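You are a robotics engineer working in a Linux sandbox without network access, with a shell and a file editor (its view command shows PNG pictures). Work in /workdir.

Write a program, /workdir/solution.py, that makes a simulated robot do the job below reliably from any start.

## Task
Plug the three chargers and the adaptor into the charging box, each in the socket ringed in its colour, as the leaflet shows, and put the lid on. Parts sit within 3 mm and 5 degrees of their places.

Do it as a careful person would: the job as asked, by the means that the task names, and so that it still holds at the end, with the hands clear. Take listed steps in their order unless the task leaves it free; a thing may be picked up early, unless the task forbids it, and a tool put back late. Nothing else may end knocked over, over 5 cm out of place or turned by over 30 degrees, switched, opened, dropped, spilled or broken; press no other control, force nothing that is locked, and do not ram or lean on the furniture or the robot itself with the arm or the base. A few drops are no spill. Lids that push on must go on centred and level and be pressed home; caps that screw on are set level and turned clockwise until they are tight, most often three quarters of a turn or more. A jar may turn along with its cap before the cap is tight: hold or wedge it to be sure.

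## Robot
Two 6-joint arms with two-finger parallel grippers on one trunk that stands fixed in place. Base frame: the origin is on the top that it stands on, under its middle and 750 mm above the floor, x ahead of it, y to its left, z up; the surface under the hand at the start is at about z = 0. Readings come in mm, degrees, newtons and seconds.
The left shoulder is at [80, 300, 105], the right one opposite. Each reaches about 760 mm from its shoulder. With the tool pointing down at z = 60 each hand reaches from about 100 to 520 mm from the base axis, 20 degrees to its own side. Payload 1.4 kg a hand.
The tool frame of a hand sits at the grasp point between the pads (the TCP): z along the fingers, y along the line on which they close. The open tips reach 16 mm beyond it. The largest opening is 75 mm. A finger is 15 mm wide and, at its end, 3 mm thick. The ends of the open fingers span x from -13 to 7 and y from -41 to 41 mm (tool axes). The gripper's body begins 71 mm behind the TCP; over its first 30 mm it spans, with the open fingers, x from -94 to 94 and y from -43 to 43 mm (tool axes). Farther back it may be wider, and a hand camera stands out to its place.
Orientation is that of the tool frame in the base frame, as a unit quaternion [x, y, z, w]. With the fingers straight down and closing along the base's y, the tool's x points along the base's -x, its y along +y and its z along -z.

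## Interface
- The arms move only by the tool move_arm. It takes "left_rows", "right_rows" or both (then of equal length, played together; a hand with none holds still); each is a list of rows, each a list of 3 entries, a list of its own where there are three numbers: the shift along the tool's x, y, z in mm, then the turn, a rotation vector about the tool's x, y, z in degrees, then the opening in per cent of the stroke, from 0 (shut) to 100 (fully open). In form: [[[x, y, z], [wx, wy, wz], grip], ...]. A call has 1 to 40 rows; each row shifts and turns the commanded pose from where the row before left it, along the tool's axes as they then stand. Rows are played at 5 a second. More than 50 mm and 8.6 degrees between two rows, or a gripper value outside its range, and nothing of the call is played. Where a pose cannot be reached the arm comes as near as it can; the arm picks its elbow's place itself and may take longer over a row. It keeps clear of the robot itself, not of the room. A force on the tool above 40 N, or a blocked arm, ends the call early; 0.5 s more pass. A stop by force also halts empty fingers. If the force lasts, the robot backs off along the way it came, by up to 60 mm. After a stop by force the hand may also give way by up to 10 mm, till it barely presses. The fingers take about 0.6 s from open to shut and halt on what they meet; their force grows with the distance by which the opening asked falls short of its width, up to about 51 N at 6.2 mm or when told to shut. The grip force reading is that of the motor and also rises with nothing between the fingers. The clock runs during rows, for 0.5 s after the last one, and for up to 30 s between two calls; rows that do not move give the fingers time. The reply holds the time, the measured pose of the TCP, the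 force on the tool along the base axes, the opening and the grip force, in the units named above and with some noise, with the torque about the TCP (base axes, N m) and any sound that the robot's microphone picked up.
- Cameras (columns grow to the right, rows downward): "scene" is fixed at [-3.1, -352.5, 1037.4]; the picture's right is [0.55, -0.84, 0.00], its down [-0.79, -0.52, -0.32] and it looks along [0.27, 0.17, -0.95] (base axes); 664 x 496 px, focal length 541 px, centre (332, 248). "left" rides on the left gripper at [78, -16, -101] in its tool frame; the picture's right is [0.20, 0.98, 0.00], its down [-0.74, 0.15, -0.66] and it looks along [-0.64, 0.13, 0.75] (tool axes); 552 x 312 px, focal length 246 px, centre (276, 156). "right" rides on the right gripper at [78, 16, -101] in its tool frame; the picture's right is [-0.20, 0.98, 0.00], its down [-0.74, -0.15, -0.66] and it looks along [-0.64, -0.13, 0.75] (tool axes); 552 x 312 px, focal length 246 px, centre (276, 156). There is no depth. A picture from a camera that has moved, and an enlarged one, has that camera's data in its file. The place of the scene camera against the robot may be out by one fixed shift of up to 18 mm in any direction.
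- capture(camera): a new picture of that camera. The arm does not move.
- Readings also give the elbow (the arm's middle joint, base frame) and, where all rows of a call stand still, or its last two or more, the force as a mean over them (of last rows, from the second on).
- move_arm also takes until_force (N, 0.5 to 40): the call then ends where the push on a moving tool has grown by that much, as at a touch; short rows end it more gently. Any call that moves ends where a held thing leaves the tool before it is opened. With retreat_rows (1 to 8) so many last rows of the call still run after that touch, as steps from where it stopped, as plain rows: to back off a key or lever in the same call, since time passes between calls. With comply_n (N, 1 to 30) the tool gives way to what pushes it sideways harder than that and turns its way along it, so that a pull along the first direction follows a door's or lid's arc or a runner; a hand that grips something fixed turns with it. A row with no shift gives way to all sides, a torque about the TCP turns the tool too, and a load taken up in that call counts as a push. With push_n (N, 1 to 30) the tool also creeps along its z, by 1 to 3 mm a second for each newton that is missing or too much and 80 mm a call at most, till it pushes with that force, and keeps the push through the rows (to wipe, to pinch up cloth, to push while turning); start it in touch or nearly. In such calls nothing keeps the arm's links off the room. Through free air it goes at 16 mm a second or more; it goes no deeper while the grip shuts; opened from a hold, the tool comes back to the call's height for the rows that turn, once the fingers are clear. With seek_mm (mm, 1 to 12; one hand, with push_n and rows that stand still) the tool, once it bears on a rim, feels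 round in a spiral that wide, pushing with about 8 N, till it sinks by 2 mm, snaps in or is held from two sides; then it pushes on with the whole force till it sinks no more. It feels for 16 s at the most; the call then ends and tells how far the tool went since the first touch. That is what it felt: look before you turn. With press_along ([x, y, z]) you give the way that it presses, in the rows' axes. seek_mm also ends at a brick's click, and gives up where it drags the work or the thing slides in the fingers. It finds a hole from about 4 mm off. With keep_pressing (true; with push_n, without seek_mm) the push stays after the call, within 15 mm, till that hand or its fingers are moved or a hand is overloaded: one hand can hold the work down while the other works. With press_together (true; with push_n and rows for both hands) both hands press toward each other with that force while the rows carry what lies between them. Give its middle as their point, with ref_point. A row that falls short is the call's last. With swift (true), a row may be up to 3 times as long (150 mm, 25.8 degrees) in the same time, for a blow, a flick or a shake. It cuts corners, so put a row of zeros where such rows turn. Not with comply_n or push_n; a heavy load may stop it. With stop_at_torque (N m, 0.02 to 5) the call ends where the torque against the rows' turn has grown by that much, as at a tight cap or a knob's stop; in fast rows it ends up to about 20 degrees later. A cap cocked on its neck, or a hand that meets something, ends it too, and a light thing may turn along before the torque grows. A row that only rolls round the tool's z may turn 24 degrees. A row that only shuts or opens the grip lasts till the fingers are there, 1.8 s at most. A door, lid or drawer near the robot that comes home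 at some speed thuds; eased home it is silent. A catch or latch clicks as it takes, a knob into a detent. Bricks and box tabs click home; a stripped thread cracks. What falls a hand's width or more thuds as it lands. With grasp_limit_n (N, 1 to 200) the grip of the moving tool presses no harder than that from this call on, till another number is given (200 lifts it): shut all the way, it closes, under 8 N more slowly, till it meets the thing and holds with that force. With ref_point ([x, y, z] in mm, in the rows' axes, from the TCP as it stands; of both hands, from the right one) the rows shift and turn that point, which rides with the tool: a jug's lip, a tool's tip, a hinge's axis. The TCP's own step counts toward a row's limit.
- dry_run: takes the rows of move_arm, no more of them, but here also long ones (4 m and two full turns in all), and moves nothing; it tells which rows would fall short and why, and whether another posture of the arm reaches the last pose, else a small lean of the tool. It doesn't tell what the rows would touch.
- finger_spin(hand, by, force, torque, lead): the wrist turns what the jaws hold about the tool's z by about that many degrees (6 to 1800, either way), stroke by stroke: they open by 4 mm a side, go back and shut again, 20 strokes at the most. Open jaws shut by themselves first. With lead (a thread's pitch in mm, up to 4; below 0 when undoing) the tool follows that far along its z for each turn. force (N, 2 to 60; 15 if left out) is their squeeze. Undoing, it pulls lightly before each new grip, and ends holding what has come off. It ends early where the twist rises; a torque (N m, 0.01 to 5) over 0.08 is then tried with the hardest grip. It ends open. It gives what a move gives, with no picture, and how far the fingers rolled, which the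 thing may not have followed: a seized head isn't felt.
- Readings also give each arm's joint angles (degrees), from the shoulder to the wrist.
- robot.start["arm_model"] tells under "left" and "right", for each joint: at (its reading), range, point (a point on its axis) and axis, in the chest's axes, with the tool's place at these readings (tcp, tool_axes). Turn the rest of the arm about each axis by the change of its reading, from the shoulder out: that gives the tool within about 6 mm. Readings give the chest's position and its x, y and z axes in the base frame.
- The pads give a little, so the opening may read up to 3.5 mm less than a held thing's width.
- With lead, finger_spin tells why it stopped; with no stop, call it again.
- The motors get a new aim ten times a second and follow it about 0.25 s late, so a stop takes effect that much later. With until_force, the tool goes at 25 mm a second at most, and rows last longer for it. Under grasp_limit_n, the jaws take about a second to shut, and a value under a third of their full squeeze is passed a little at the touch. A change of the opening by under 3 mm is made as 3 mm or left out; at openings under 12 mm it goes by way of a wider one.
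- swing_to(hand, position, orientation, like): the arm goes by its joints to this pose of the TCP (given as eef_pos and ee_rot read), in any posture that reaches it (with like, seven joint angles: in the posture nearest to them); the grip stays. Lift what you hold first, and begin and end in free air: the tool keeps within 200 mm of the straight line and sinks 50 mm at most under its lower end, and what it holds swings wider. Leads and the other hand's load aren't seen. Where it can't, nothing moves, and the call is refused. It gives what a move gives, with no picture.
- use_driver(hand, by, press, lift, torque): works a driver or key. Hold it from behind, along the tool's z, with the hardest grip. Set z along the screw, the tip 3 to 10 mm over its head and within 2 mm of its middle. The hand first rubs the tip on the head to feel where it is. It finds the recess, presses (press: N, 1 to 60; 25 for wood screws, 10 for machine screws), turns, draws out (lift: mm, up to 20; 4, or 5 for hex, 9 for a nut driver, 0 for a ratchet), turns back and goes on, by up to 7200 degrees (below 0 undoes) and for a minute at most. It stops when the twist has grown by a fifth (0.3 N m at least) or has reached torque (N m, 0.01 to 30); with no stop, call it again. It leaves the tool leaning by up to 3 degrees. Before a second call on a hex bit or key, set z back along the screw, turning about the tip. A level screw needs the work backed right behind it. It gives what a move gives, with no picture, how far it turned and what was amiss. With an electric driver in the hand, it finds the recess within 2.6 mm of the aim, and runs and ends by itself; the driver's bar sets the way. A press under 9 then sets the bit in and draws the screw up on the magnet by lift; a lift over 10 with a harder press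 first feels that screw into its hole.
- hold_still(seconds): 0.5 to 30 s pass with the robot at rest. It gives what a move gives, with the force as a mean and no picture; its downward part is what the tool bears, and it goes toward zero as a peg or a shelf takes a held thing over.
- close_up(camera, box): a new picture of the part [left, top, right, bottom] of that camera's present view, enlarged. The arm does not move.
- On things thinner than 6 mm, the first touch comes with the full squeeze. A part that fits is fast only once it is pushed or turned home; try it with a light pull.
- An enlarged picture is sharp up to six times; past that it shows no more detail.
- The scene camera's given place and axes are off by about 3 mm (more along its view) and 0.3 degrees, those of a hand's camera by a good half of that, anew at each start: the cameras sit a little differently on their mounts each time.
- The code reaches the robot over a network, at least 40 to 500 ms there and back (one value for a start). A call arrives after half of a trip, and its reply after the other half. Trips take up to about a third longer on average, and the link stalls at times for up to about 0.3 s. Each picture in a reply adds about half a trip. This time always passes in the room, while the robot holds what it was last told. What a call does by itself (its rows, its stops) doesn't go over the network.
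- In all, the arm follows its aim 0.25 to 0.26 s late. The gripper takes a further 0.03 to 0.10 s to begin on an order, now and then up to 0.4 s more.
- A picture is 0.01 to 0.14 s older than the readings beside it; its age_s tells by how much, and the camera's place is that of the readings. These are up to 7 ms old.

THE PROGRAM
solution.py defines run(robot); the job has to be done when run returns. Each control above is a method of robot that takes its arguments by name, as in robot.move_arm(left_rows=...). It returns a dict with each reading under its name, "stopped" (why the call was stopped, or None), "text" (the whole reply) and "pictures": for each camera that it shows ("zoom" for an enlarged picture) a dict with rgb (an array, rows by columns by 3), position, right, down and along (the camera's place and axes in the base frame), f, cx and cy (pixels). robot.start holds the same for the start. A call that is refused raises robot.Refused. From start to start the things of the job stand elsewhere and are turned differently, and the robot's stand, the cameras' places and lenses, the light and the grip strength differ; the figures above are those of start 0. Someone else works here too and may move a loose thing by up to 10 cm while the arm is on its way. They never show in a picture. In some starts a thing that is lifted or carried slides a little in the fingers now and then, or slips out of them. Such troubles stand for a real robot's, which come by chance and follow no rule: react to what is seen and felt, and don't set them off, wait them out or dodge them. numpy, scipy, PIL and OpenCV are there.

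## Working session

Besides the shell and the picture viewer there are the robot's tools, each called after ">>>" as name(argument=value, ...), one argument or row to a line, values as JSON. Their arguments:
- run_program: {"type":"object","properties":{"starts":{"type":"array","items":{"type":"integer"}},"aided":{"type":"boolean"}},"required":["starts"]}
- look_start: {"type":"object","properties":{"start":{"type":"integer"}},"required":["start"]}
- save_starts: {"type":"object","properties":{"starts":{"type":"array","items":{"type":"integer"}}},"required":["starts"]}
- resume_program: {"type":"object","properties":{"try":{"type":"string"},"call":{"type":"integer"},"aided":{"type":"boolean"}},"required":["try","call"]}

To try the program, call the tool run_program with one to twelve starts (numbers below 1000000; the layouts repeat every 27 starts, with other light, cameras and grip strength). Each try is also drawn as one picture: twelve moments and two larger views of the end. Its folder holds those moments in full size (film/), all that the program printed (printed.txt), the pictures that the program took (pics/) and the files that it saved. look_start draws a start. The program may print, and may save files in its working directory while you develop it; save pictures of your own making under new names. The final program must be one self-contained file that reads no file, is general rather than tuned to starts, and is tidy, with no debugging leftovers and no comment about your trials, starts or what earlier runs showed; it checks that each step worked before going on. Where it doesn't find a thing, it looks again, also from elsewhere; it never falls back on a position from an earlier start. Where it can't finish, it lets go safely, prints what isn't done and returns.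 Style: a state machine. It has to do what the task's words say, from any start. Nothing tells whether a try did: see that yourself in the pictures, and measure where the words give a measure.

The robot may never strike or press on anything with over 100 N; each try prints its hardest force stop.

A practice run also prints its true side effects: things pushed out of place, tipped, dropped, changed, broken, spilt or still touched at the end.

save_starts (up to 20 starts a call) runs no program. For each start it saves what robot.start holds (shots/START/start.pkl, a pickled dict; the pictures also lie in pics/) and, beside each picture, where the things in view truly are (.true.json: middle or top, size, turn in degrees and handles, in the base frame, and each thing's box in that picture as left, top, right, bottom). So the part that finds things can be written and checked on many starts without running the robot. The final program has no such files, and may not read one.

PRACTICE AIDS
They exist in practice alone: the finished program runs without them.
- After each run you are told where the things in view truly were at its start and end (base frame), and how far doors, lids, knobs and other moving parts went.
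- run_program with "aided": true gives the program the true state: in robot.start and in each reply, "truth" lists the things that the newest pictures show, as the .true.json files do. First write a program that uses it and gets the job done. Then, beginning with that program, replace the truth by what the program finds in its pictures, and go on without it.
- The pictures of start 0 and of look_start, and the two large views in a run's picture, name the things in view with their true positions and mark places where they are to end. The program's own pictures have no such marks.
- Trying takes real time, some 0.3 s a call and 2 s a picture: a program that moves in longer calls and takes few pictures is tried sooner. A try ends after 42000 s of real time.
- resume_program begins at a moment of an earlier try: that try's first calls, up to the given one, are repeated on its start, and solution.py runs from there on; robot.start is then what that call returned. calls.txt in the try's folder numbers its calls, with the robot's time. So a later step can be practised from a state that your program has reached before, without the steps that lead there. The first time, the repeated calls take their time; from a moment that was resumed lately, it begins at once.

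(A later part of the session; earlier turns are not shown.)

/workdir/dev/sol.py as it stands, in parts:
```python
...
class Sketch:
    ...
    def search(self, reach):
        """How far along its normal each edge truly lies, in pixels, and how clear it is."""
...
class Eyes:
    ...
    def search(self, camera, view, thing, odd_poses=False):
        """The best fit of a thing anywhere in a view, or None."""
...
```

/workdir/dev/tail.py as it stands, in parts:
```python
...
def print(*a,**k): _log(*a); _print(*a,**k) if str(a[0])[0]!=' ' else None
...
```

```bash
cd /workdir && cat src/55_eyes.py
```

```text
# ---------------------------------------------------------------- finding things

CELL = 4.0
GRID = np.stack(np.meshgrid(np.arange(-140, 760, CELL), np.arange(-1000, 900, CELL), [0.0], indexing="ij"), -1)[:, :, 0]


def in_sight(view, height):
    """Which cells of the table a view shows well, at a height over it."""
    points = GRID + (0, 0, height)
    return view.shows(points) & (unit(view.eye - points)[..., 2] > 0.36)


def from_above(view, image, height):
    """An image of a view laid over the table's cells, as though all in it were at one height."""
    return view.sample(image, view.project(GRID + (0, 0, height)))


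class TableMap:
    """Where bare wood has been seen, and where it ends at the leaflets and at the wall on the right."""

    LEAFLET_SLOPE = 0.42  # mm that a leaflet leans back for each mm of height
    AHEAD, BESIDE = 400.0, BASES["right"][1] - 120  # the arms stand in at least this much free space

    def __init__(self):
        self.bare, self.plain = np.zeros((2,) + GRID.shape[:2], bool)
        self.votes = np.zeros(GRID.shape[:2], int)  # views that show a cell bare, less those that show it plain
        self.keep_off = 12.0  # from the wall
        self.find_ends()

    def note(self, view, solids):
        """Add what a view shows; returns the cells that it shows bare."""
        seen = in_sight(view, 0)
        for block in solids:
            seen[seen] &= ~block.hides(view.eye, GRID[seen], -8.0)
        bare = ndimage.binary_opening(seen & (from_above(view, view.likeness("wood"), 0) > 0.5), iterations=2)
        islands, _ = ndimage.label(bare)
        bare &= np.bincount(islands.ravel())[islands] * CELL ** 2 > 6000
        plain = seen & (from_above(view, view.likeness("plain"), 0) > 0.5)
        self.bare |= bare
        self.plain |= plain
        self.votes += bare.astype(int) - plain
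        self.find_ends()
        return bare

    def find_ends(self):
        """Find the cells within the leaflets and the wall, and how far the wood in sight reaches."""
        x, y = GRID[..., 0], GRID[..., 1]
        wood = self.bare & (self.votes >= 0)
        wood = ndimage.binary_propagation(wood & (x < self.AHEAD), mask=wood)  # not that pictured on a leaflet
        coming = [ndimage.uniform_filter1d(cells.astype(float), 25, 0, origin=-12) for cells in (self.plain, wood)]
        upright = self.plain & ~wood & (coming[0] > 0.25) & (coming[1] < 0.08) & (x > self.AHEAD)
        feet = np.where(upright, x, x.max()).min(0)
        last_wood = np.where(wood, x, 0).max(0).clip(self.AHEAD + 40)
        feet, ends = (ndimage.minimum_filter1d(ndimage.grey_opening(ndimage.median_filter(line, 55), 45), 7)
                      for line in (feet, np.minimum(feet, last_wood)))
        self.ahead = CELL * (ndimage.distance_transform_edt(x < ends) - ndimage.distance_transform_edt(x > ends))
        rows = (x[:, 0] > 0) & (x[:, 0] < self.AHEAD)
        self.side = min(np.percentile(np.where(self.bare, y, 0)[rows].min(1), 20), self.BESIDE)
        beyond = self.plain[rows][np.abs(y[rows] - self.side + 40) < 40]
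        walled = beyond.sum() > 0.1 * beyond.size and self.side < self.BESIDE
        self.within = (x < feet - 6) & (y > (self.side + 6 if walled else -np.inf))

    def room(self, points):
        """Room for an arm: a leaflet or the wall may begin wherever the wood in sight ends."""
        cells = np.nan_to_num(points[..., :2] - points[..., 2:] * (self.LEAFLET_SLOPE, 0) - GRID[0, 0, :2]) / CELL
        ahead = ndimage.map_coordinates(self.ahead, np.moveaxis(cells, -1, 0), order=1, mode="nearest")
        return np.minimum(0.92 * ahead, points[..., 1] - self.side - self.keep_off)

    def ends_unseen(self, points):
        """Whether the wood in sight ends near some points, though nothing has been seen to stand there."""
        near = GRID[self.within & (np.linalg.norm(GRID - points.mean(0), axis=-1) < 280)]
        return bool((self.room(near) < -self.keep_off - 20).any())

    def is_bare(self, points):
        rows, columns = ((points[:, :2] - GRID[0, 0, :2]) / CELL).round().astype(int).T
        return self.bare[rows.clip(0, len(GRID) - 1), columns.clip(0, GRID.shape[1] - 1)].mean() > 0.9

    def bare_spots(self, radius):
        bare = ndimage.distance_transform_edt(ndimage.binary_closing(self.bare, iterations=2)) * CELL > radius
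        return GRID[::5, ::5][bare[::5, ::5], :2]


def stencils(thing, cells):
    """For each paint and height: weights that ask for it where a thing has it, and against it close by."""
    def stencil(wanted, unwanted):
        return wanted / wanted.sum() - unwanted / unwanted.sum()

    small, out = isinstance(thing, Plug), collections.defaultdict(float)
    for block in thing.solids(thing.resting("back", 0, 0, 0) if small else np.eye(4)):
        if block.paint:
            low, high = block.corners().min(0), block.corners().max(0)
            beyond = np.maximum(low[:2] - cells, cells - high[:2]).max(-1)
            close_by = np.abs(beyond - (25 if small else 10)) < 6
            out[block.paint, high[2] * (0.7 if small else 1)] += stencil(beyond <= 0, close_by)
    for (*middle, height), inner, outer, paint in thing.marks:
        if paint:
            radius = np.linalg.norm(cells - middle, axis=-1)
            ring = stencil((radius > inner - 0.5) & (radius < outer + 0.5), radius < inner - 3)
            out["white", height] -= ring
            if paint in ("blue", "pink"):
                out[paint, height] += ring
    return out


def likely_spots(view, thing, free, count):
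    """Poses from above (x, y, yaw) at which the view's colours best match the thing's."""
    small = isinstance(thing, Plug)
    reach = int((thing.size.max() / 2 if small else 145) / CELL) + 9
    cells = np.moveaxis(np.mgrid[-reach:reach + 1, -reach:reach + 1], 0, -1) * CELL
    yaws = range(0, 180, 45) if small else range(0, 360 if thing.marks else 180, 5)
    dull, wooden = 1, np.maximum(view.likeness("wood"), view.likeness("brown"))
    if view.fingers and thing.name in ("black", "grey"):  # the lamp's gleam on the wood has their hue
        light, around = view.gleam()
        dull = np.clip((0.2 - light + around) / 0.5, 0, 1)
        wooden = np.maximum(wooden, np.clip(3 * (light - 0.05), 0, 0.6))
    layers = {}
    for paint, height in stencils(thing, cells):
        layer = from_above(view, dull * view.likeness(paint), height)
        layers[paint, height] = np.where(in_sight(view, height), layer, np.float32(0.05))
    matches = np.array([sum(cv2.filter2D(layers[key], -1, stencil) for key, stencil in turned.items())
                        for turned in (stencils(thing, cells @ turn("z", yaw)[:2, :2]) for yaw in yaws)])
    best = np.where(free, matches.max(0), 0)
    if small:
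        rim = np.abs(np.linalg.norm(cells, axis=-1) - thing.size.max() / 2 - 27) < 7
        wooden = in_sight(view, 0) * from_above(view, wooden, 0)
        best *= np.minimum(0.3 + 1.5 * cv2.filter2D(wooden, -1, rim / rim.sum()), 1)
    peaks = np.argwhere((best == ndimage.maximum_filter(best, 11)) & (best > 0.12))
    peaks = sorted(map(tuple, peaks), key=lambda cell: -best[cell])[:count]
    return [(*GRID[cell][:2], yaws[matches[(slice(None),) + cell].argmax()]) for cell in peaks]


class Eyes:
    """The cameras: takes views, and finds the world's things in them."""

    SURE, LIKELY, PLAUSIBLE, FAINT = 0.55, 0.46, 0.38, 0.2  # merits of a fit

    def __init__(self, link, world):
        self.link, self.world = link, world
        pictures = link.robot.start["pictures"]
        self.lenses = {name: (picture["f"], (picture["cx"], picture["cy"]), np.array(picture["rgb"].shape[1::-1]))
                       for name, picture in pictures.items()}
        self.woods = {name: wood_tone(picture["rgb"]) for name, picture in pictures.items()}
        scene = pictures["scene"]
        axes = Rotation.from_matrix(np.c_[scene["right"], scene["down"], scene["along"]])
        self.scene_pose = pose(axes.as_matrix(), scene["position"])

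    def register(self):
        """Correct the scene camera's place by where it sees the arms' feet."""
        fit = Fit(self.view("scene"), make_feet(), np.eye(4), Doubt(shift(60), 10, 0.3)).scatter(3000).polish()
        if fit.merit > 0.05:
            self.scene_pose = inverse(fit.pose) @ self.scene_pose

    def camera_pose(self, camera):
        arm = self.world.arms.get(camera)
        return arm.tool() @ arm.mount() if arm else self.scene_pose

    def view(self, camera, around=None, sharpest=3.0):
        """A new view, enlarged round some points to `sharpest` pixels a mm at the most."""
        where, (f, centre, size), box = self.camera_pose(camera), self.lenses[camera], None
        if around is not None:
            local = carry(inverse(where), around)
            pixels = (f * local[:, :2] / np.maximum(local[:, 2:], 20) + centre).clip(0, size)
            part = max((np.ptp(pixels, axis=0) / size).max(), f / abs(local[:, 2].mean()) / sharpest, 0.18)
            if part < 0.85:
                corner = ((pixels.min(0) + pixels.max(0) - part * size) / 2).clip(0, size - part * size)
                box = np.r_[corner, corner + part * size].round().astype(int).tolist()
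        fingers, balls = [], []
        for arm in self.world.arms.values():
            centres, radii = arm.balls(arm.joints(), arm.width())
            balls += [(*BASES[arm.side][:2], z, 45) for z in (30, 90)]
            if arm.side == camera:
                fingers = [carry(arm.tool(), piece) for piece in finger_outlines(arm.width())]
            else:
                balls += np.c_[centres[0], radii + 6][radii > 4].tolist()
        return View(self.link.picture(camera, box), where, self.woods[camera], fingers, balls)

    def doubt(self, camera, frame, shifts, turns):
        """Doubt about a thing in a frame of its own, with that about the camera's pose."""
        doubt = Doubt(frame, shifts, turns)
        if camera not in self.world.arms:
            return doubt.also(frame, (3, 3, 7), 0.4)
        arm = self.world.arms[camera]
        looseness = (10.0, 6.0, 3.5, 2.5, 1.8, 1.4, 1.0)[min(len(arm.sightings), 6)]
        return doubt.also(arm.tool(), 1.3 * looseness, 0.35 * looseness)

    def others(self, thing):
        """The blocks that may hide a thing."""
        blocks = [block for other in self.world.things([thing]) for block in other.solids()
                  if other.merit > self.SURE or not isinstance(other, Plug)]
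        for arm in self.world.arms.values():
            if arm.held not in (None, thing):
                blocks += arm.held.solids(arm.tool() @ arm.in_hand)
        return blocks

    def grounded(self, fit):
        """A fit's pose, slid along the line of sight till the thing rests on what lies under it."""
        thing, where, eye = fit.thing, fit.pose, fit.view.eye
        if isinstance(thing, Plug):
            seen, lowest = carry(where, thing.middle), thing.solids(where)[0].corners()[:, 2].min()
            floors = self.world.floors(thing, seen) | {RAIL_TOP if where[2, 2] > 0.9 else 0.0}
            rise = min((floor - lowest for floor in floors), key=abs)
        elif where[2, 3] > BOX_HEIGHT / 2:
            return where
        else:
            seen, rise = where[:3, 3] + (0, 0, 20), -where[2, 3]
            where = standing(*where[:2, 3], heading(where), where[2, 3])
        return pose(None, (seen - eye) * rise / (seen[2] - eye[2])) @ where

    def fit(self, camera, view, thing, start, shifts, turns):
        """An unrefined fit, doubtful about level axes through the thing's middle."""
        middle = carry(start, thing.middle)
        frame = standing(*middle[:2], heading(start), middle[2])
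        return Fit(view, thing, start, self.doubt(camera, frame, shifts, turns), self.others(thing))

    def plug_guesses(self, view, plug, point, faces):
        """Resting poses of a plug whose middle lies on the ray through a point."""
        ray, holder = point - view.eye, self.world.holder

        def on_ray(height):
            return view.eye + ray * (height - view.eye[2]) / ray[2]

        guesses = []
        for face, floor in itertools.product(faces, self.world.floors(plug, on_ray(50))):
            spot = on_ray(carry(plug.resting(face, 0, 0, 0, floor), plug.middle)[2])
            guesses += [plug.resting(face, *spot[:2], yaw, floor) for yaw in range(0, 360, 15)]
        if self.world.over_box(on_ray(50)):
            guesses += [shift(z=proud) @ self.world.seats(plug)[0] for proud in (0, 5, 10, 15)]
        upright = on_ray(RAIL_TOP + plug.middle[2])
        if holder.pose is None:
            guesses += [plug.resting("bottom", *upright[:2], yaw, RAIL_TOP) for yaw in range(0, 360, 15)]
        elif (np.abs(place := carry(inverse(holder.pose), upright))[:2] < (150, 25)).all():
            guesses += [holder.pose @ plug.resting("bottom", place[0], 0, yaw, RAIL_TOP)
                        for yaw in ((0,) if plug.symmetric else (0, 180))]
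        return guesses

    @staticmethod
    def proof(fit):
        """What a plug's fit gains by a whole, sharp shape, or loses where it might be any plain block."""
        (weight, sharpness), (count, pins) = fit.edges(), fit.pins()
        share = weight / fit.sketch.whole
        if count <= 8:
            return min(0.0, share - 0.45) - (0.0 if fit.pose[2, 2] > 0.9 else 0.08)
        shape = max(0.0, min(sharpness, pins + 0.1, share) - 0.78)
        return min(0.0, share - 0.45) + 0.4 * min(0.0, pins - 0.6) + shape

    def best_rest(self, camera, view, plug, point, faces, height=0.3, tilt=0.5):
        """The best fit of a plug that rests on one of some faces, with these doubts about its height and tilt."""
        fits = [self.fit(camera, view, plug, guess, (5, 5, height), (tilt, tilt, 6)).scatter(150)
                for guess in self.plug_guesses(view, plug, point, faces)]
        fits = sorted(fits, key=lambda fit: -fit.merit)[:8]
        fits = [self.fit(camera, view, plug, fit.pose, (2, 2, height), (tilt, tilt, 3)).polish() for fit in fits]
        for fit in sorted(fits, key=lambda fit: -fit.merit)[:3]:
            leaning = self.fit(camera, view, plug, fit.pose, 3, (7, 7, 4)).scatter(900).polish()
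            leaning.merit -= 0.05 if self.world.room_for(plug, leaning.pose) < 8 else 0.15
            fits.append(leaning)
        for fit in fits:
            fit.merit += self.proof(fit)
        return max(fits, key=lambda fit: fit.merit)

    def identify(self, camera, plug, point, odd_poses=False):
        """The best fit of a plug near a point; with odd poses, also as it may lie after a fall."""
        view = self.view(camera, Block(point - 48, point + 48).corners(), 2.4)
        fits = [self.best_rest(camera, view, plug, point, ("back",) if plug.symmetric else ("back", "front"))]
        if odd_poses and fits[0].merit <= self.SURE:
            fits.append(self.best_rest(camera, view, plug, point, ("left", "right", "top")))
            unclear = self.FAINT / 2 < max(fit.merit for fit in fits) <= self.SURE
            if unclear and plug.last_pose is not None and camera in self.world.arms:
                slants = [faces for faces in SLANTS if not plug.symmetric or faces[0] in ("back", "left")]
                fits.append(self.best_rest(camera, view, plug, point, slants, height=5, tilt=9))
        return max(fits, key=lambda fit: fit.merit)

    def locate(self, camera, thing, guess, shifts, turns):
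        """The fit of a big thing near a guess; a row of rings is tried both ways round."""
        around = thing.corners(guess)
        view = self.view(camera, np.vstack([around + shifts * 3, around - shifts * 3]))
        guesses = [guess] + [guess @ standing(0, SOCKETS["blue"] + SOCKETS["grey"], 180)] * bool(thing.marks)
        fits = [self.fit(camera, view, thing, guess, (shifts, shifts, 0.1), (0.1, 0.1, turns)) for guess in guesses]
        return max((fit.scatter(3000).polish() for fit in fits), key=lambda fit: fit.merit)

    def lid_on_rim(self, camera, view):
        """The fit of a lid that has fallen onto the box, or None."""
        lid = self.world.lid
        if lid.last_pose is None or lid.last_pose[2, 3] < BOX_HEIGHT / 2:
            return None
        fit = None
        guess = standing(*lid.last_pose[:2, 3], heading(lid.last_pose), BOX_HEIGHT)
        for shifts, turns in ((15, 8), (4, 4)):
            fit = self.fit(camera, view, lid, fit.pose if fit else guess, shifts, turns).scatter(9000).polish()
        return fit if fit.merit > self.LIKELY else None

    def search(self, camera, view, thing, odd_poses=False):
        """The best fit of a thing anywhere in a view, or None."""
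        if thing is self.world.lid and (fit := self.lid_on_rim(camera, view)):
            return fit
        best = None
        free = self.world.table.within.copy()
        taken = [other.solids()[0] for other in self.world.things([thing])
                 if isinstance(other, Plug) and other.merit > self.SURE]
        for block in taken + FIXTURES[:-1]:
            free &= block.distance(GRID + (0, 0, 20)) > 5
        for place in thing.not_at:
            free &= np.linalg.norm(GRID[..., :2] - place[:2], axis=-1) > 35
        for x, y, yaw in likely_spots(view, thing, free, 6 if isinstance(thing, Plug) else 3):
            if isinstance(thing, Plug):
                fit = self.identify(camera, thing, np.array([x, y, 0.7 * thing.size[1]]), odd_poses)
                fit.merit -= np.clip((self.world.astray(thing, (x, y)) - 300) / 400, 0, 0.2)
            else:
                fit = self.locate(camera, thing, standing(x, y, yaw), 9, 2.5)
            if fit.merit > (best.merit if best else self.PLAUSIBLE):
                best = fit
            elif fit.merit > self.FAINT:
                thing.hunches.append((fit.merit, *carry(fit.pose, thing.middle)[:2]))
            if fit.merit > self.SURE:
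                break
        return best

    def track(self, camera, thing, shifts, turns, near=None):
        """The fit of a thing that should be where it was, in a view of it or of the part near a point."""
        around = thing.corners() if near is None else Block(near - 70, near + 70).corners()
        view = self.view(camera, np.vstack([around + 12, around - 12]))
        return self.fit(camera, view, thing, thing.pose, shifts, turns).scatter(900).polish()

    def held(self, arm, view, shifts, turns):
        """The fit of what an arm holds; the fingers leave it free only in their own plane."""
        doubt = Doubt(arm.tool() @ shift(z=8), (shifts, 0.7, shifts), (0.8, turns, 0.8))
        fit = Fit(view, arm.held, arm.tool() @ arm.gripped, doubt, self.others(arm.held), True)
        return fit.scatter(int(max(900, 300 * shifts))).polish()

    @staticmethod
    def sign_of_pins(fit):
        """Above 0 where a held plug's pins are at the end that its fit has them, below 0 where they are not."""
        other = Fit(fit.view, fit.thing, fit.pose @ fit.thing.end_for_end, fit.doubt, fit.others, True)
        return sum(sign * (strength - 0.4) for sign, (count, strength) in ((1, fit.pins()), (-1, other.pins()))
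                   if count > 12)
```

```bash
cd /workdir && cat src/50_vision.py | sed -n 150,311p; cat src/35_things.py
```

```text
        self.whole = edges[:, 9].sum()

        def shown(points):
            placed = carry(where, points)
            hidden = np.zeros(len(points), bool)
            for block in thing.blocks:
                hidden |= block.hides(eye, points, 0.1 + 0.42 * block.radius)
            for block in others:
                hidden |= block.hides(view.eye, placed, 0.1)
            for piece in view.fingers if held else ():
                hidden |= covered(ConvexHull(piece).equations, view.eye, placed, 2.2)
            return ~hidden

        edges = edges[view.inside(view.project(carry(where, edges[:, :3])), -50)]
        edges = edges[shown(edges[:, :3])]
        self.points, self.directions, self.outward = edges[:, :3], edges[:, 3:6], edges[:, 6:9]
        self.weights, self.signs, self.parts = edges[:, 9:].T  # a sign tells the lighter side
        outline = (self.parts == 0) & (self.weights == 1) & (isinstance(thing, Plug) and not held)
        self.halo = (thing.name, self.points[outline] + 4 * self.outward[outline])
        self.patches = [(paint, points[shown(points)]) for paint, points in patches if len(points)]
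        self.place(where)

    def place(self, where):
        """Find the edges' pixels and outward normals in the picture."""
        self.pixels = self.view.project(carry(where, self.points))
        along, out = (self.view.project(carry(where, self.points + step / 10)) - self.pixels
                      for step in (self.directions, self.outward))
        self.normals = unit(along[:, ::-1] * (-1, 1))
        self.normals *= np.where((self.normals * out).sum(1, keepdims=True) < 0, -1, 1)
        self.scales = self.view.f / np.maximum(self.view.depth(carry(where, self.points)), 1.0)  # pixels a mm

    def look_up(self, points, poses):
        """Rows and columns of the points under each pose, and which of them can be seen."""
        pixels = self.view.project(carry(poses, points))
        columns, rows = np.moveaxis(pixels.round().clip(0, self.view.size - 1).astype(int), -1, 0)
        return rows, columns, self.view.inside(pixels) * (1.0 if self.held else self.view.clear[rows, columns])

    def strength(self, poses, spread, pick):
        """For each pose: the weight of the picked edges that are in sight, and their mean strength."""
        bins = np.round(np.arctan2(*self.normals[pick].T[::-1]) * BINS / math.pi).astype(int) % BINS
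        rows, columns, seen = self.look_up(self.points[pick], poses)
        seen = seen * self.weights[pick]
        return seen.sum(1), (self.view.edge_map(spread)[bins, rows, columns] * seen).sum(1) / (seen.sum(1) + 1e-6)

    def likeness(self, poses, patches, unseen=0.0):
        """For each pose: how like their paints the patches in sight are."""
        likes, counts = np.zeros((2, len(poses)))
        for paint, points in patches:
            if len(points):
                rows, columns, seen = self.look_up(points[::1 + len(points) // 40], poses)
                likes += (self.view.likeness(paint)[rows, columns] * seen).sum(1) / (seen.sum(1) + 1)
                counts += seen.sum(1) / (seen.sum(1) + 1)
        return (likes + 0.01 * unseen) / (counts + 0.01)

    def merit(self, poses, spread, every=1):
        """How well each pose explains the picture: near 0.8 at best, near 0 by chance."""
        weight, strength = self.strength(poses, spread, slice(None, None, every))
        halo = self.likeness(poses, [self.halo]) * (0.25 if self.view.fingers else 0.5)
        colour = 0.5 * (self.likeness(poses, self.patches, 0.5) - 0.5) - halo
        return (every * weight / self.whole) ** 0.35 * (strength - 0.3 + colour)

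    def slopes(self, doubt, start, scores):
        """How the edges' pixels move with the doubt's scores: (edges, 2, scores)."""
        poses = doubt.poses(start, np.vstack([scores, scores + 1e-3 * np.eye(len(scores))]))
        pixels = self.view.project(carry(poses, self.points))
        return np.moveaxis(pixels[1:] - pixels[0], 0, -1) / 1e-3

    def search(self, reach):
        """How far along its normal each edge truly lies, in pixels, and how clear it is."""
        view = self.view
        steps = np.arange(-reach - 1, reach + 1.01, 0.25)
        lines = self.pixels[:, None] + steps[:, None] * self.normals[:, None]
        beside = (self.normals[:, ::-1] * (-1, 1) * np.where(self.signs == 0, 1.3, 0.5)[:, None])[:, None]
        colours = sum(view.sample(view.rgb, lines + k * beside) for k in (-1, 0, 1)) / 3
        lightest = colours.min(2)
        change = np.where(self.signs[:, None] == 0, contrast(colours[:, 6:] - colours[:, :-6]),
                          self.signs[:, None] * (lightest[:, 6:] - lightest[:, :-6]))
        change = change / (colours.mean((1, 2))[:, None] + 40)
        before, middle, after, steps = change[:, :-2], change[:, 1:-1], change[:, 2:], steps[4:-4]
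        peaks = np.maximum(middle, 0) * (middle >= before) * (middle > after)
        best = (np.sqrt(peaks) * np.exp(-0.5 * (steps / reach) ** 2)).argmax(1)
        before, middle, after, peaks = (a[np.arange(len(best)), best] for a in (before, middle, after, peaks))
        found = steps[best] + 0.125 * ((before - after) / (before + after - 2 * middle - 1e-9)).clip(-1, 1)
        usable = view.inside(lines[:, [0, -1]]).all(1)
        if not self.held:
            usable &= view.sample(view.clear, lines[:, ::4]).min(1) > 0.5
        return found, usable * peaks ** 2 / (peaks ** 2 + 0.06 ** 2)


class Fit:
    """A thing's pose that best explains a view, starting from a guess with its doubt."""

    def __init__(self, view, thing, start, doubt, others=(), held=False):
        self.view, self.thing, self.start, self.doubt = view, thing, start, doubt
        self.others, self.held = others, held
        self.scores, self.pose = np.zeros(doubt.count()), start
        self.sketch = self.sketched()
        self.merit = -1.0

    def sketched(self):
        return Sketch(self.view, self.thing, self.pose, self.others, self.held)

    def adopt(self, scores):
        self.scores, self.pose = scores, self.doubt.poses(self.start, scores[None])[0]

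    def scatter(self, tries):
        """Search the whole doubt at random, then ever nearer to the best tries."""
        sketch, count = self.sketch, self.doubt.count()
        shown = self.view.inside(sketch.pixels, -20)
        if shown.sum() < 8:
            return self
        slopes = sketch.slopes(self.doubt, self.start, self.scores)[shown].reshape(-1, count)
        stiffness = slopes.T @ slopes / len(slopes)
        spread = 2 ** round(np.clip(math.log2(math.sqrt(np.trace(stiffness)) / 3 + 1e-3), 1, 3))
        chance = np.random.default_rng(0)
        scores = np.vstack([self.scores, 1.2 * chance.standard_normal((tries, count))])
        for size in (spread, spread, max(2, spread // 2), 2):
            merits = sketch.merit(self.doubt.poses(self.start, scores), size, 1 + len(sketch.points) // 150)
            merits = merits - 0.004 * (scores ** 2).sum(1)
            leaders = scores[np.argsort(-merits)[:2 + tries // 300]]
            narrow = np.linalg.cholesky(np.linalg.inv(4 * np.eye(count) + 6 * stiffness / size ** 2))
            jitter = chance.standard_normal((len(leaders), 60, count)) @ narrow.T
            scores = np.vstack([leaders, (leaders[:, None] + jitter).reshape(-1, count)])
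        self.adopt(leaders[0])
        self.merit = merits.max()
        return self

    def polish(self):
        """Draw the model's edges onto the picture's by robust least squares."""
        for round_, reach in enumerate((4, 3, 3, 2, 2, 1.5, 1.5)):
            if round_ in (0, 3):
                self.sketch = self.sketched()
            sketch = self.sketch
            if len(sketch.points) < 8:
                return self
            sketch.place(self.pose)
            found, clear = sketch.search(reach)
            slopes = np.einsum("ni,nik->nk", sketch.normals, sketch.slopes(self.doubt, self.start, self.scores))
            noise = np.hypot(0.6, 0.4 * sketch.scales)
            step = np.zeros(len(self.scores))
            for _ in range(4):
                misses = found - slopes @ step
                weights = sketch.weights * clear / (1 + (misses / (0.5 * reach)) ** 2) ** 2 / noise ** 2
                step = np.linalg.solve(slopes.T @ (slopes * weights[:, None]) + np.eye(len(step)),
                                       slopes.T @ (weights * found) - self.scores)
            self.adopt(self.scores + step)
        sketch.place(self.pose)
        self.merit = sketch.merit(self.pose[None], 0)[0] - 0.002 * self.scores @ self.scores
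        return self

    def edges(self):
        """The weight of the edges in sight, and their strength."""
        return [value[0] for value in self.sketch.strength(self.pose[None], 0, slice(None))]

    def made_out(self):
        """Whether a thing that was expected near here shows, if only in part."""
        weight, strength = self.edges()
        return self.merit > 0.3 or (weight > 25 and strength > 0.57)

    def pins(self):
        """How many edge points of a plug's pins are in sight, and their strength."""
        return [value[0] for value in self.sketch.strength(self.pose[None], 0, self.sketch.parts > 0)]
# ---------------------------------------------------------------- the things

PIN_LENGTH, PIN_SPACING, PIN_RADIUS = 19.0, 19.0, 2.0
BOX_HEIGHT, STRIP_TOP, RAIL_TOP = 82.0, 34.5, 27.0
RING_RADII, HOLE_RADIUS = (16.2, 21.0), 3.0
LID_LIP, LID_TOP, HANDLE_TOP, HANDLE_WIDTH = 6.0, 10.0, 35.0, 12.0
SOCKETS = {"blue": 88.0, "black": 36.0, "pink": -16.0, "grey": -68.0}  # in the leaflet's order


class Thing:
    """A rigid thing made of blocks; pose is None until it has been seen.

    Its marks are flat rings: (middle, inner radius, outer radius, paint).
    """

    def __init__(self, name, blocks, spacing, marks=()):
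        self.name, self.blocks, self.spacing, self.marks = name, blocks, spacing, marks
        self.pose = self.last_pose = self.first_pose = None
        self.middle = np.zeros(3)
        self.not_at = []  # places where something else was taken for it
        self.hunches = []  # merits and places of fits too weak to count
        self.merit = 0.0  # of the best fit at its present place

    def centre(self):
        return carry(self.pose, self.middle)

    def corners(self, at=None):
        return np.vstack([block.corners() for block in self.solids(at)])

    def solids(self, at=None):
        return [block.at(self.pose if at is None else at) for block in self.blocks]

    def surface(self, spacing=9.0):
        """Points along the blocks' edges, to test the thing when it is carried."""
        points = []
        for block in self.blocks:
            ticks = [np.linspace(-h, h, max(2, int(2 * h / spacing) + 1)) for h in block.half]
            grid = np.array(list(itertools.product(*ticks)))
            points.append(carry(block.frame, grid[(np.abs(grid) >= block.half - 1e-6).sum(1) >= 2]))
        return np.vstack(points)


class Plug(Thing):
    """Origin between the pins' roots, x along the pair of pins, pins along -z."""

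    def __init__(self, name, width, depth, height, overhang=0.0):
        size, middle = np.array([width, depth, height]), np.array([-overhang, 0, height / 2])
        pins = [Block((x - PIN_RADIUS, -PIN_RADIUS, -PIN_LENGTH), (x + PIN_RADIUS, PIN_RADIUS, 0), PIN_RADIUS)
                for x in (-PIN_SPACING / 2, PIN_SPACING / 2)]
        super().__init__(name, [Block(middle - size / 2, middle + size / 2, 3.0, name)] + pins, 2.0)
        self.size, self.middle, self.symmetric = size, middle, overhang == 0
        self.end_for_end = shift(-2 * overhang) @ turn("z", 180)  # leaves its body as it is
        self.trust = 0.0  # in which end has the pins

    def resting(self, face, x, y, yaw, floor=0.0):
        """Its pose with its body's middle over x, y, on a face of LIES or aslant on the edge of two."""
        turned = turn("z", yaw) @ (LIES[face] if face in LIES else SLANTS[face])
        height = floor + np.abs(turned[2, :3]) @ self.size / 2
        return shift(x, y, height) @ turned @ pose(None, -self.middle)

    def face(self):
        return max(LIES, key=lambda name: LIES[name][2, :3] @ self.pose[2, :3])


LIES = {"back": turn("x", 90), "front": turn("x", -90), "left": turn("y", -90),
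        "right": turn("y", 90), "top": turn("x", 180), "bottom": np.eye(4)}
SLANTS = {(a, b): pose(Rotation.align_vectors([(0, 0, 1)], [LIES[a][2, :3] + LIES[b][2, :3]])[0].as_matrix())
          for a, b in itertools.combinations(LIES, 2) if abs(LIES[a][2, :3] @ LIES[b][2, :3]) < 0.5}


def make_plugs():
    return [Plug("blue", 34, 26, 34), Plug("black", 40, 34, 42),
            Plug("pink", 36, 28, 38), Plug("grey", 66, 40, 36, overhang=16.0)]


def make_box():
    """Origin under its middle, y along the row of sockets toward the blue one."""
    walls = [Block((x, -130, 0), (x + 3, 130, BOX_HEIGHT), 0.5) for x in (-55, 52)]
    walls += [Block((-52, y, 0), (52, y + 3, BOX_HEIGHT), 0.5) for y in (-130, 127)]
    marks = [((0, y, STRIP_TOP), *RING_RADII, name) for name, y in SOCKETS.items()]
    marks += [((0, y + s * PIN_SPACING / 2, STRIP_TOP), 0, HOLE_RADIUS, None)
              for y in SOCKETS.values() for s in (-1, 1)]
    return Thing("box", walls + [Block((-25.5, -102, 0), (25.5, 118, STRIP_TOP), 1.0, "white")], 4.5, marks)


def make_holder():
    """Origin under its middle, x along the slot."""
    rails = [Block((-140, y, 4), (140, y + 20, RAIL_TOP), 0.5, "brown") for y in (-24.25, 4.25)]
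    return Thing("holder", rails + [Block((-140, -30, 0), (140, 30, 4), 0.5)], 3.5)


def make_lid():
    """Origin under its middle, x along its length."""
    return Thing("lid", [
        Block((-131, -56, LID_LIP), (131, 56, LID_TOP), 0.5, "pale"),
        Block((-45, -HANDLE_WIDTH / 2, LID_TOP), (45, HANDLE_WIDTH / 2, HANDLE_TOP), 2.0, "brown")], 3.0)


def make_feet():
    """The plates that the arms stand on."""
    return Thing("feet", [Block((x - 36, y - 100, 0), (x + 36, y + 100, 4), 0.5) for x, y, _ in BASES.values()], 3.0)
```

```bash
cd /workdir && cat src/40_arm.py; cat dev/tail.py dev/drops.py dev/resume.sh; ls runs | tail -8; ls runs/058_start10/*.bin | wc -l
```

```text
# ---------------------------------------------------------------- moving an arm

class Arm:
    """One arm: its calibrated kinematics, what it holds, and its moves."""

    # Doubt about the joints' zeros, the base's place and lean, and the camera's place.
    DOUBT = np.r_[np.radians([2.0] * 6), 10, 10, 4, np.radians([0.4, 0.4, 0.05]), 1.2, 1.2, 1.2]

    def __init__(self, link, side):
        self.link, self.side = link, side
        self.errors, self.sightings = np.zeros(len(self.DOUBT)), []
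        self.opening = STROKE
        self.held = None
        self.as_taken = self.gripped = self.in_hand = None  # its pose at first, after its last slide, as last seen
        self.home = self.upright(50 if side == "left" else -20)
        self.aimed = self.joints()  # the command, as joint readings

    @staticmethod
    def upright(yaw):
        """Joint readings with the hand drawn in, high over the table."""
        return np.radians([yaw, -10, 8, 85, 0, 0])

    def reading(self, name):
        return self.link.readings[f"{self.side}_{name}"]

    def width(self):
        return float(self.reading("width"))

    def joints(self):
        read = pose(Rotation.from_quat(self.reading("ee_rot")).as_matrix(), self.reading("eef_pos"))
        return solve_joints(pose(None, -BASES[self.side]) @ read)

    def base(self, errors=None):
        return nudged(pose(None, BASES[self.side]), (self.errors if errors is None else errors)[6:12])

    def mount(self, errors=None):
        return pose(None, (self.errors if errors is None else errors)[12:]) @ camera_mount(self.side)

    def tool(self, q=None, errors=None):
        """Where the tool truly is at these joint readings."""
        errors = self.errors if errors is None else errors
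        return self.base(errors) @ link_frames((self.joints() if q is None else q) + errors[:6])[3]

    def solve(self, tool):
        return solve_joints(inverse(self.base()) @ tool) - self.errors[:6]

    def forget(self):
        self.errors, self.sightings = np.zeros(len(self.DOUBT)), []

    def calibrate(self, camera):
        """Refit the arm's errors, given where its camera truly is now."""
        self.sightings.append((self.joints(), camera))
        q = np.array([joints for joints, _ in self.sightings])
        seen = np.array([where for _, where in self.sightings])

        def misfit(scaled):
            errors = scaled * self.DOUBT
            tools, true = self.tool(q, errors), seen @ inverse(self.mount(errors))
            turns = Rotation.from_matrix(true[:, :3, :3] @ np.swapaxes(tools[:, :3, :3], 1, 2))
            misses = np.c_[(true - tools)[:, :3, 3] / 1.0, np.degrees(turns.as_rotvec()) / 0.3]
            return np.r_[(misses / (1 + misses ** 2 / 9) ** 0.25).ravel(), scaled]

        self.errors = least_squares(misfit, self.errors / self.DOUBT).x * self.DOUBT

    def balls(self, q, opening):
        """Centres (n, m, 3) and radii (m) of the balls of hand and links; the links come last."""
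        *links, tool = [self.base() @ frame for frame in link_frames(np.atleast_2d(q) + self.errors[:6])]
        parts = [(tool, hand_balls(self.side, opening))] + list(zip(links[::-1], LINK_BALLS[::-1]))
        return (np.concatenate([carry(frame, balls[:, :3]) for frame, balls in parts], 1),
                np.concatenate([balls[:, 3] for _, balls in parts]))

    def load(self):
        """Points on what the hand holds, in the tool's frame, or None."""
        return None if self.held is None else carry(self.in_hand, self.held.surface())

    def may_have_slid(self, where):
        """Whether the held thing can have got to a pose: it slides out of the fingers, not into them."""
        across, _, along = (shift(z=-8) @ inverse(self.tool()) @ where @ inverse(self.as_taken) @ shift(z=8))[:3, 3]
        return along > 0.3 * abs(across) - 8

    def grip_value(self):
        return float(np.clip(100 * self.opening / STROKE, 0, 100))

    def rows(self, path):
        """A path of joint readings as steps of the tool from the present command."""
        tools = link_frames(np.vstack([self.aimed, path]))[3]
        steps = inverse(tools[:-1]) @ tools[1:]
        turns = np.degrees(Rotation.from_matrix(steps[:, :3, :3]).as_rotvec())
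        return [[step[:3, 3].round(3).tolist(), twist.round(3).tolist(), self.grip_value()]
                for step, twist in zip(steps, turns)]

    def play(self, path, **options):
        """Command a path of joint readings, one row each; returns why it stopped early, or None."""
        rows = self.rows(path)
        for first in range(0, len(rows), 40):
            stopped = self.link.move(self.side, rows[first:first + 40], **options)
            self.aimed = self.joints() if stopped else path[:first + 40][-1]
            if stopped:
                return stopped
        return None

    def go(self, path):
        """Move through free air along a path that begins where the arm is."""
        stopped = self.play(np.vstack([in_rows([self.aimed, self.joints()])[:-1], path]))
        self.aimed = self.joints()
        if stopped:
            raise (Setback if "left the tool" in stopped else Blocked)(f"the {self.side} arm was {stopped}")

    def set_opening(self, opening):
        self.opening = min(opening, STROKE)
        self.play([self.aimed] * 3)

    def line(self, goal, pace=20.0, **options):
        """Move the command straight on by as much as the tool lacks of a pose, by pace mm a row."""
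        distance, angle = gap(self.tool(), goal)
        count = math.ceil(max(distance / pace, angle / 6, 1))
        start, step = self.tool(self.aimed), offset(self.tool(), goal)
        path = self.solve(np.array([nudged(start, step * k / count) for k in range(1, count + 1)]))
        if joint_margin(path[-1]) < -4 or np.isnan(path).any():
            raise Setback(f"the {self.side} arm cannot reach its aim")
        stopped = self.play(np.vstack([path, path[-1]]), **options)
        if gap(self.tool(self.aimed), self.tool())[0] > 16 and np.linalg.norm(self.reading("wrist_force")) < 4:
            self.aimed = self.joints()  # the robot has cut the command short
        return stopped

    def settle(self, goal, within=1.0, tries=4, pace=20.0):
        """Move to a pose and make up for the joints' friction, which is worst in height."""
        for _ in range(tries):
            miss = offset(self.tool(), goal)
            if np.linalg.norm(miss * (1, 1, 0.4, 40, 40, 60)) < within:
                break
            stopped = self.line(goal, pace)
            if stopped:
                raise Setback(f"the {self.side} arm was stopped: {stopped}")
        if gap(self.tool(), goal)[0] > 9:
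            raise Setback(f"the {self.side} arm stays short of its aim")

    def sink(self, goal):
        """Go down to a pose; returns whether the tool got near it without meeting anything."""
        for _ in range(2):
            if self.line(goal, 5, until_force=14):
                return False
            if self.tool()[2, 3] < goal[2, 3] + 11:
                return True
            if self.push() > 5:
                return False
        return False

    def margin(self, q):
        """How far joint readings lie inside what the arm can and may do, in degrees or mm."""
        return np.minimum(joint_margin(q), leave_to_go(self.side, np.nan_to_num(q)))

    def headroom(self, tool, most, least):
        """How far, between these heights, the tool can rise straight from a pose."""
        heights = np.linspace(most, min(most, least), 10)
        fine = self.margin(self.solve(np.array([shift(z=height) @ tool for height in heights]))) > 0.5
        return heights[fine.argmax() if fine.any() else -1]

    def allows(self, goals):
        """Ask the robot to which of these joint readings it would go."""
        lead_in = np.linspace(self.aimed, goals[0], 7)[1:-1]
        return self.link.in_reach(self.side, self.rows(np.vstack([lead_in, goals])))[len(lead_in):]

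    def steer(self, q, rows):
        """Move the command evenly to joint readings, whether or not the tool can follow."""
        rows = max(rows, len(in_rows([self.aimed, q])))
        return self.play(np.vstack([np.linspace(self.aimed, q, rows + 1)[1:], q, q]))

    def relax(self):
        """Take back what was commanded beyond where the tool has got to."""
        self.steer(self.joints(), 2)

    def push(self):
        """The force with which the tool bears down."""
        return float(self.reading("wrist_force")[2])


class Link:
    """The calls to the robot, its newest readings, and what it has heard."""

    def __init__(self, robot):
        self.robot, self.sounds = robot, ""
        self.readings = {name: value for name, value in robot.start.items() if name != "pictures"}

    def move(self, side, rows, **options):
        try:
            reply = self.robot.move_arm(**{f"{side}_rows": rows}, **options)
        except self.robot.Refused as refusal:
            raise Setback(f"a move was refused: {refusal}") from None
        self.readings.update(reply)
        self.sounds += "".join(line for line in reply["text"].splitlines() if line.startswith("heard"))
        return reply["stopped"]

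    def in_reach(self, side, rows):
        """For each row, whether the robot would get there."""
        try:
            short = re.search(r"short: row ([\d, ]+)", self.robot.dry_run(**{f"{side}_rows": rows})["text"])
        except self.robot.Refused as refusal:
            raise Setback(f"a dry run was refused: {refusal}") from None
        numbers = re.findall(r"\d+", short[1]) if short else []
        return np.array([str(k + 1) not in numbers for k in range(len(rows))])

    def picture(self, camera, box=None):
        if box is None:
            return self.robot.capture(camera=camera)["pictures"][camera]
        return self.robot.close_up(camera=camera, box=box)["pictures"]["zoom"]




# ======================================================= dev hooks
import pickle as _pk, time as _time, traceback as _tb, functools as _ft, os as _os
np.set_printoptions(precision=1,suppress=True,linewidth=200)
_NAMES={'blue':'blue charger','black':'black charger','pink':'pink charger','grey':'grey adaptor','box':'charging box','holder':'charger holder','lid':'charging box lid'}
_S=dict(truth={},calls=0,job=None,log=[],n=0,state='',fits=[],pic=None)
def _true(thing):
    t=_S['truth'].get(_NAMES.get(thing.name))
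    if t is None: return None
    if isinstance(thing,Plug): return np.array(t['centre'])
    return np.array(t['centre'])*[1,1,0]
def _mid(thing,P): return carry(P,(thing.middle[0],0,(thing.size[2]-19)/2)) if isinstance(thing,Plug) else P[:3,3]
def _log(*a): _S['log'].append(f"[{_S['calls']}] "+' '.join(str(x) for x in a))
class _Robot:
    def __init__(s,r): s.r=r; s.start=r.start; s.Refused=r.Refused; s.note(r.start)
    def note(s,rep):
        for t in rep.get('truth') or []: _S['truth'][t['name']]=t
    def __getattr__(s,n):
        def f(**k):
            rep=getattr(s.r,n)(**k); _S['calls']+=1; s.note(rep)
            if n=='move_arm':
                o={a:b for a,b in k.items() if 'rows' not in a}; side='left' if 'left_rows' in k else 'right'
                txt=[l for l in rep['text'].split('\n') if not l.startswith(('left','right','chest','clock','stops so far'))]
                if rep['stopped'] or o or txt or abs(rep[side+'_wrist_force'][2])>9: _log('   move',o,np.array(rep[side+'_wrist_force']),np.array(rep[side+'_ft_torque'])*10,txt)
            if n=='dry_run' and 'short' in rep['text']: _log('   dry',rep['text'][:150])
            return rep
        return f
def _draw(f,tag):
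    v=f.view; im=v.rgb.clip(0,255).astype(np.uint8); im=cv2.resize(im,None,fx=1.5,fy=1.5,interpolation=cv2.INTER_CUBIC)
    for p,w in zip((f.sketch.pixels+.5)*1.5-.5,f.sketch.weights): cv2.circle(im,tuple((p*16).clip(-1e6,1e6).astype(int).tolist()),15,(0,255,0) if w>.5 else (255,255,0),-1,cv2.LINE_AA,4)
    cv2.imwrite(f'f{_S["calls"]:03d}_{tag}.jpg',im[:,:,::-1],[1,88])
def _ev(f):
    k=f.sketch; P=f.pose[None]; w,st=k.strength(P,0,slice(None)); x=''
    if isinstance(f.thing,Plug): n,ps=f.pins(); x=f' ha{k.likeness(P,[k.halo])[0]:.2f} pin{n:.0f}/{ps:.2f}'
    return f'm{f.merit:.2f} sh{w[0]/k.whole:.2f} st{st[0]:.2f} li{k.likeness(P,k.patches)[0]:.2f}'+x
def _report(f,tag):
    if f is None: _log(' ',tag,'none'); return
    if getattr(f,'told',0): return
    f.told=1; t=_true(f.thing); e='' if t is None else _mid(f.thing,f.pose)-t; o=offset(f.start,f.pose)
    _log(' ',tag,f.thing.name,_ev(f),'moved',o[:3],np.degrees(o[3:]),'err',e,*(['true',_S['truth'][_NAMES[f.thing.name]]['centre'],_S['truth'][_NAMES[f.thing.name]].get('tilt')] if f.held and t is not None else []))
    _draw(f,f'{tag}_{f.thing.name}')
    v=f.view; _S['fits'].append(dict(call=_S['calls'],tag=tag,name=f.thing.name,pic=v.picture,cam=v.pose,wood=v.wood0,fingers=v.fingers,balls=v.balls0,start=f.start,doubt=f.doubt.parts,others=[(b.half,b.radius,b.frame) for b in f.others],held=f.held,pose=f.pose,truth=_S['truth'].get(_NAMES.get(f.thing.name))))
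_vi=View.__init__
def _vinit(s,picture,camera,wood,fingers=(),balls=()):
    _vi(s,picture,camera,wood,fingers,balls); s.picture={k:picture[k] for k in('rgb','f','cx','cy')}; s.wood0=wood; s.balls0=balls
View.__init__=_vinit
_depth=[0]
def _wrap(cls,name,after):
    old=getattr(cls,name)
    @_ft.wraps(old)
    def new(s,*a,**k):
        _depth[0]+=1
        try: r=old(s,*a,**k)
        finally: _depth[0]-=1
        after(s,r,*a); return r
    setattr(cls,name,new)
_wrap(Eyes,'identify',lambda s,r,*a:_report(r,'identify'))
_wrap(Fit,'polish',lambda s,r,*a:_depth[0]==0 and _report(r,'held' if r.held else 'fit'))
def _settled(s,r,goal,*a):
    o=offset(s.tool(),goal); _log('   settle',o[:3],np.degrees(o[3:]))
_old_settle=Arm.settle
def _settle(s,goal,*a,**k):
    c=_S['calls']; _old_settle(s,goal,*a,**k); o=offset(s.tool(),goal); _log('   settle',_S['calls']-c,o[:3],np.degrees(o[3:]))
Arm.settle=_settle
_old_cal=Arm.calibrate
def _cal(s,c):
    before=offset(s.tool(),c@inverse(s.mount())); _old_cal(s,c); _log('   cal',np.degrees(s.joints()).round(),'pre',before[:3],np.degrees(before[3:]))
    if len(s.sightings)==6: _log('   errors',np.degrees(s.errors[:6]),s.errors[6:9],np.degrees(s.errors[9:12]),s.errors[12:],'res',np.array([gap(s.tool(q)@s.mount(),c) for q,c in s.sightings]).T.tolist().__repr__()[:0],np.array([gap(s.tool(q)@s.mount(),c) for q,c in s.sightings]).max(0))
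Arm.calibrate=_cal
_olm=Job.lid_miss
def _lm(s,w):
    r=_olm(s,w); _log('   lid_miss',np.array(r),_S['truth']['charging box lid']['centre'],_S['truth']['charging box']['centre']); return r
Job.lid_miss=_lm
def _tilt(T): return round(math.degrees(math.atan2(T[2,0],-T[2,2])))
_print=print
def print(*a,**k): _log(*a); _print(*a,**k) if str(a[0])[0]!=' ' else None
import io as _io, zlib as _z, base64 as _b64
_SNAP=None
class _P(_pk.Pickler):
    def persistent_id(s,o):
        if isinstance(o,_Robot): return 'robot'
        if isinstance(o,type) and o.__module__==Job.__module__: return o.__name__
def _snap(job,n):
    b=_io.BytesIO(); _P(b).dump((job,n,_S['calls'],_S['truth'])); open(f'snap_{_S["calls"]:03d}_{n}.bin','wb').write(_z.compress(b.getvalue()))
def _unsnap(data,robot):
    class U(_pk.Unpickler):
        def persistent_load(s,i): return robot if i=='robot' else globals()[i]
    return U(_io.BytesIO(_z.decompress(data))).load()
def run(robot):
    t0=_time.time(); robot=_Robot(robot)
    if _SNAP:
        job,n,_S['calls'],_S['truth']=_unsnap(_b64.b64decode(_SNAP),robot); state=getattr(job,n)
        upgrade(job)
        if '_patch' in globals(): state=_patch(job) or state
    else: job=Job(robot); state=job.begin
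    _S['job']=job
    try:
        while state:
            n=state.__name__; x=''
            if n=='take': x=f'{job.part.name} {job.arm.side} w{job.grasp.width} tilt {_tilt(job.part.pose@job.grasp.frame)} q{np.degrees(job.arm.solve(job.part.pose@job.grasp.frame)).round()}'
            if n in('set_down','insert','cover'): x=f'{job.station.kind} {job.station.pose[:3,3].round()} tilt {_tilt(job.hand_for(job.station.pose))} q{np.degrees(job.arm.solve(job.hand_for(job.station.pose))).round()}'
            _snap(job,n); _log('==',n,x,f"t={job.link.readings['clock']:.0f} real={_time.time()-t0:.0f}")
            try: state=state()
            except Setback as setback:
                _log('!! SETBACK',setback); _print('setback',n,setback,end='; '); state=job.recover(setback)
    except Exception: _log(_tb.format_exc()); _print(_tb.format_exc()[-300:])
    finally:
        open('log.txt','w').write('\n'.join(_S['log'])+'\n'); _pk.dump(_S['fits'],open('fits.pkl','wb'))

# ---- dev: drop plugs on purpose somewhere along their carries
_D=dict(n=collections.Counter(),rng=None)
_hover=Job.hover
def _hover2(s,tool,height,least=30):
    arm=s.arm; p=arm.held
    if _D['rng'] is None: _D['rng']=np.random.default_rng(int(abs(s.world.plugs[0].first_pose[0,3])*10) if s.world.plugs else 0)
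    rng=_D['rng']
    if isinstance(p,Plug) and _D['n'][p.name]<2 and s.station is not None and (s.world.in_holder(p) or rng.random()<0.45):
        _D['n'][p.name]+=1
        for other in s.arms.values():
            if other is not arm: s.park(other)
        rows=route(s.world,arm,arm.solve(shift(z=arm.headroom(tool,height,least))@tool))
        k=int(rng.integers(1,max(2,int(len(rows)*(0.6 if s.station.kind=='socket' else 1.0)))+1))
        arm.go(rows[:k]); at=carry(arm.tool()@arm.in_hand,p.middle)
        arm.set_opening(75); arm.set_opening(0); s.setbacks=0
        s.link.picture('scene'); t=_S['truth'].get(_NAMES[p.name])
        _log('## DROP',p.name,'to',s.station.kind,f'row {k}/{len(rows)} from',at.round(),'->',t['centre'],'tilt',t.get('tilt'),'yaw',t.get('yaw'),t.get('foot_top_z'))
        raise Setback('TEST')
    return _hover(s,tool,height,least)
Job.hover=_hover2
_np=Job.next_part
def _np2(s):
    r=_np(s)
    return s.finish if not s.world.plugs else r
_np2.__name__='next_part'
Job.next_part=_np2
_pp=_print
def _print(*a,**k):
    if a[0]!='setback': _pp(*a,**k)
#!/bin/bash
# usage: dev/resume.sh runs/010_start1/snap_048_insert.bin [extra.py] -> builds solution.py that resumes from this snapshot
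cd /workdir; echo "_SNAP='$(base64 -w0 $1)'" > /tmp/snap.py; shift; ./build.sh dev/tail.py dev/upgrade.py /tmp/snap.py "$@"
055_start410
055_start411
056_start400
057_start400
058_start1
058_start10
058_start17
058_start3
352
```

```bash
cd /workdir && cat dev/ed.py dev/upgrade.py dev/snap.py; python3 - <<'E'
import re,glob,numpy as np
sh=[]
for f in glob.glob('runs/05[278]_*/log.txt'):
    L=open(f).read().split('\n')
    for i,l in enumerate(L):
        if '== take' in l:
            for m in L[i+1:i+4]:
                g=re.search(r'fit (\w+) m(-?[\d.]+) sh([\d.]+) st([\d.]+)',m)
                if g and g[1]!='lid': sh.append([float(x) for x in g.groups()[1:]]); break
sh=np.array(sh); print(len(sh)); print(np.percentile(sh[:,1],[1,5,10,25,50,75]))
print(sh[sh[:,0]<0.32].round(2).tolist())
E
```

```text
def sub(path,a,b,n=1):
    path='/workdir/src/'+path if '/' not in path else path
    s=open(path).read(); assert s.count(a)>=1,(path,a); open(path,'w').write(s.replace(a,b,n))
def between(path,a,b,new):
    path='/workdir/src/'+path if '/' not in path else path
    s=open(path).read(); i=s.index(a); j=s.index(b,i+1); open(path,'w').write(s[:i]+new+s[j:])

def upgrade(job):
    w=job.world; t=w.table
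    if not hasattr(t,'keep_off'): t.keep_off=12
    if not hasattr(t,'within'): t.find_ends()
    if not hasattr(job,'box_sighted'): job.box_sighted=not w.box.in_doubt
    for x in [w.box,w.holder,w.lid]+w.plugs:
        if not hasattr(x,'merit'): x.merit=0.6 if x.pose is not None else 0

_up1=upgrade
def upgrade(job):
    t=job.world.table
    if not hasattr(t,'votes'): t.votes=t.bare.astype(int)-t.plain
    _up1(job)


_up2=upgrade
def upgrade(job):
    _up2(job)
    if not hasattr(job,'setbacks_before_hold'): job.setbacks_before_hold=job.setbacks
    for a in job.arms.values():
        if not hasattr(a,'as_taken'): a.as_taken=a.gripped
import sys,pickle,zlib,io; sys.path.insert(0,'/workdir/dev')
import sol; from sol import *
np.set_printoptions(precision=1,suppress=True,linewidth=170)
exec(open('/workdir/dev/upgrade.py').read())
def load(path):
    class U(pickle.Unpickler):
        def persistent_load(s,i): return None if i=='robot' else getattr(sol,i)
    job,n,calls,truth=U(io.BytesIO(zlib.decompress(open(path,'rb').read()))).load(); t=job.world.table
    upgrade(job)
    if not hasattr(job.world,'chance'): job.world.chance=np.random.default_rng(0)
    job.truth=truth; return job
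def tilt(T): return round(math.degrees(math.atan2(T[2,0],-T[2,2])))
def chain(job,p=None):
    w=job.world; p=p or job.part; keep=p.pose; out=''
    r=Regrasps(w,p,True,0,False)
    for k in range(5):
        c,arm,g=r.first_grasp()
        if not np.isfinite(c): out+=' NONE'; break
        c2,stn=r.next_station(arm,g); c0=grasp_costs(w,arm,p,[Station('table',p.pose)],[g])[0,0]; c1=grasp_costs(w,arm,p,[stn],[g])[0,0]
        out+=f"\n ({c:.1f}) {arm.side[0].upper()} w{g.width} {tilt(p.pose@g.frame)}[{c0:.1f}] > {stn.kind} {stn.pose[:2,3].round()} yaw {heading(stn.pose):.0f} {tilt(stn.pose@g.frame)}[{c1:.1f}] q{np.degrees(arm.solve(stn.pose@g.frame)).round()}"; p.pose=stn.pose
        if stn.final: break
    p.pose=keep; return out
if __name__=='__main__':
    for f in sys.argv[1:]: print(f,chain(load(f)))
261
[0.   0.   0.35 0.69 0.74 0.99]
[[-1.0, 0.0, 0.0], [-1.0, 0.0, 0.0], [0.18, 0.35, 0.42], [-1.0, 0.0, 0.0], [-1.0, 0.0, 0.0], [-1.0, 0.0, 0.0], [-1.0, 0.0, 0.0], [-1.0, 0.01, 0.0], [-1.0, 0.0, 0.0], [0.12, 0.17, 0.75], [-1.0, 0.0, 0.0], [0.19, 0.13, 0.81], [-1.0, 0.0, 0.0], [0.01, 0.74, 0.3], [0.24, 0.74, 0.53], [0.14, 0.69, 0.34], [0.13, 0.58, 0.32], [-1.0, 0.0, 0.0], [-1.0, 0.0, 0.0], [-1.0, 0.0, 0.0], [-1.0, 0.0, 0.0], [-1.0, 0.0, 0.0], [-1.0, 0.0, 0.0], [-1.0, 0.0, 0.0], [-1.0, 0.0, 0.0], [-1.0, 0.0, 0.0], [-1.0, 0.0, 0.0], [-1.0, 0.0, 0.0], [-1.0, 0.0, 0.0], [-1.0, 0.0, 0.0], [-1.0, 0.0, 0.0], [-0.41, 1.0, 0.06], [0.28, 0.8, 0.57], [0.27, 0.78, 0.53], [-0.41, 0.99, 0.05]]
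```

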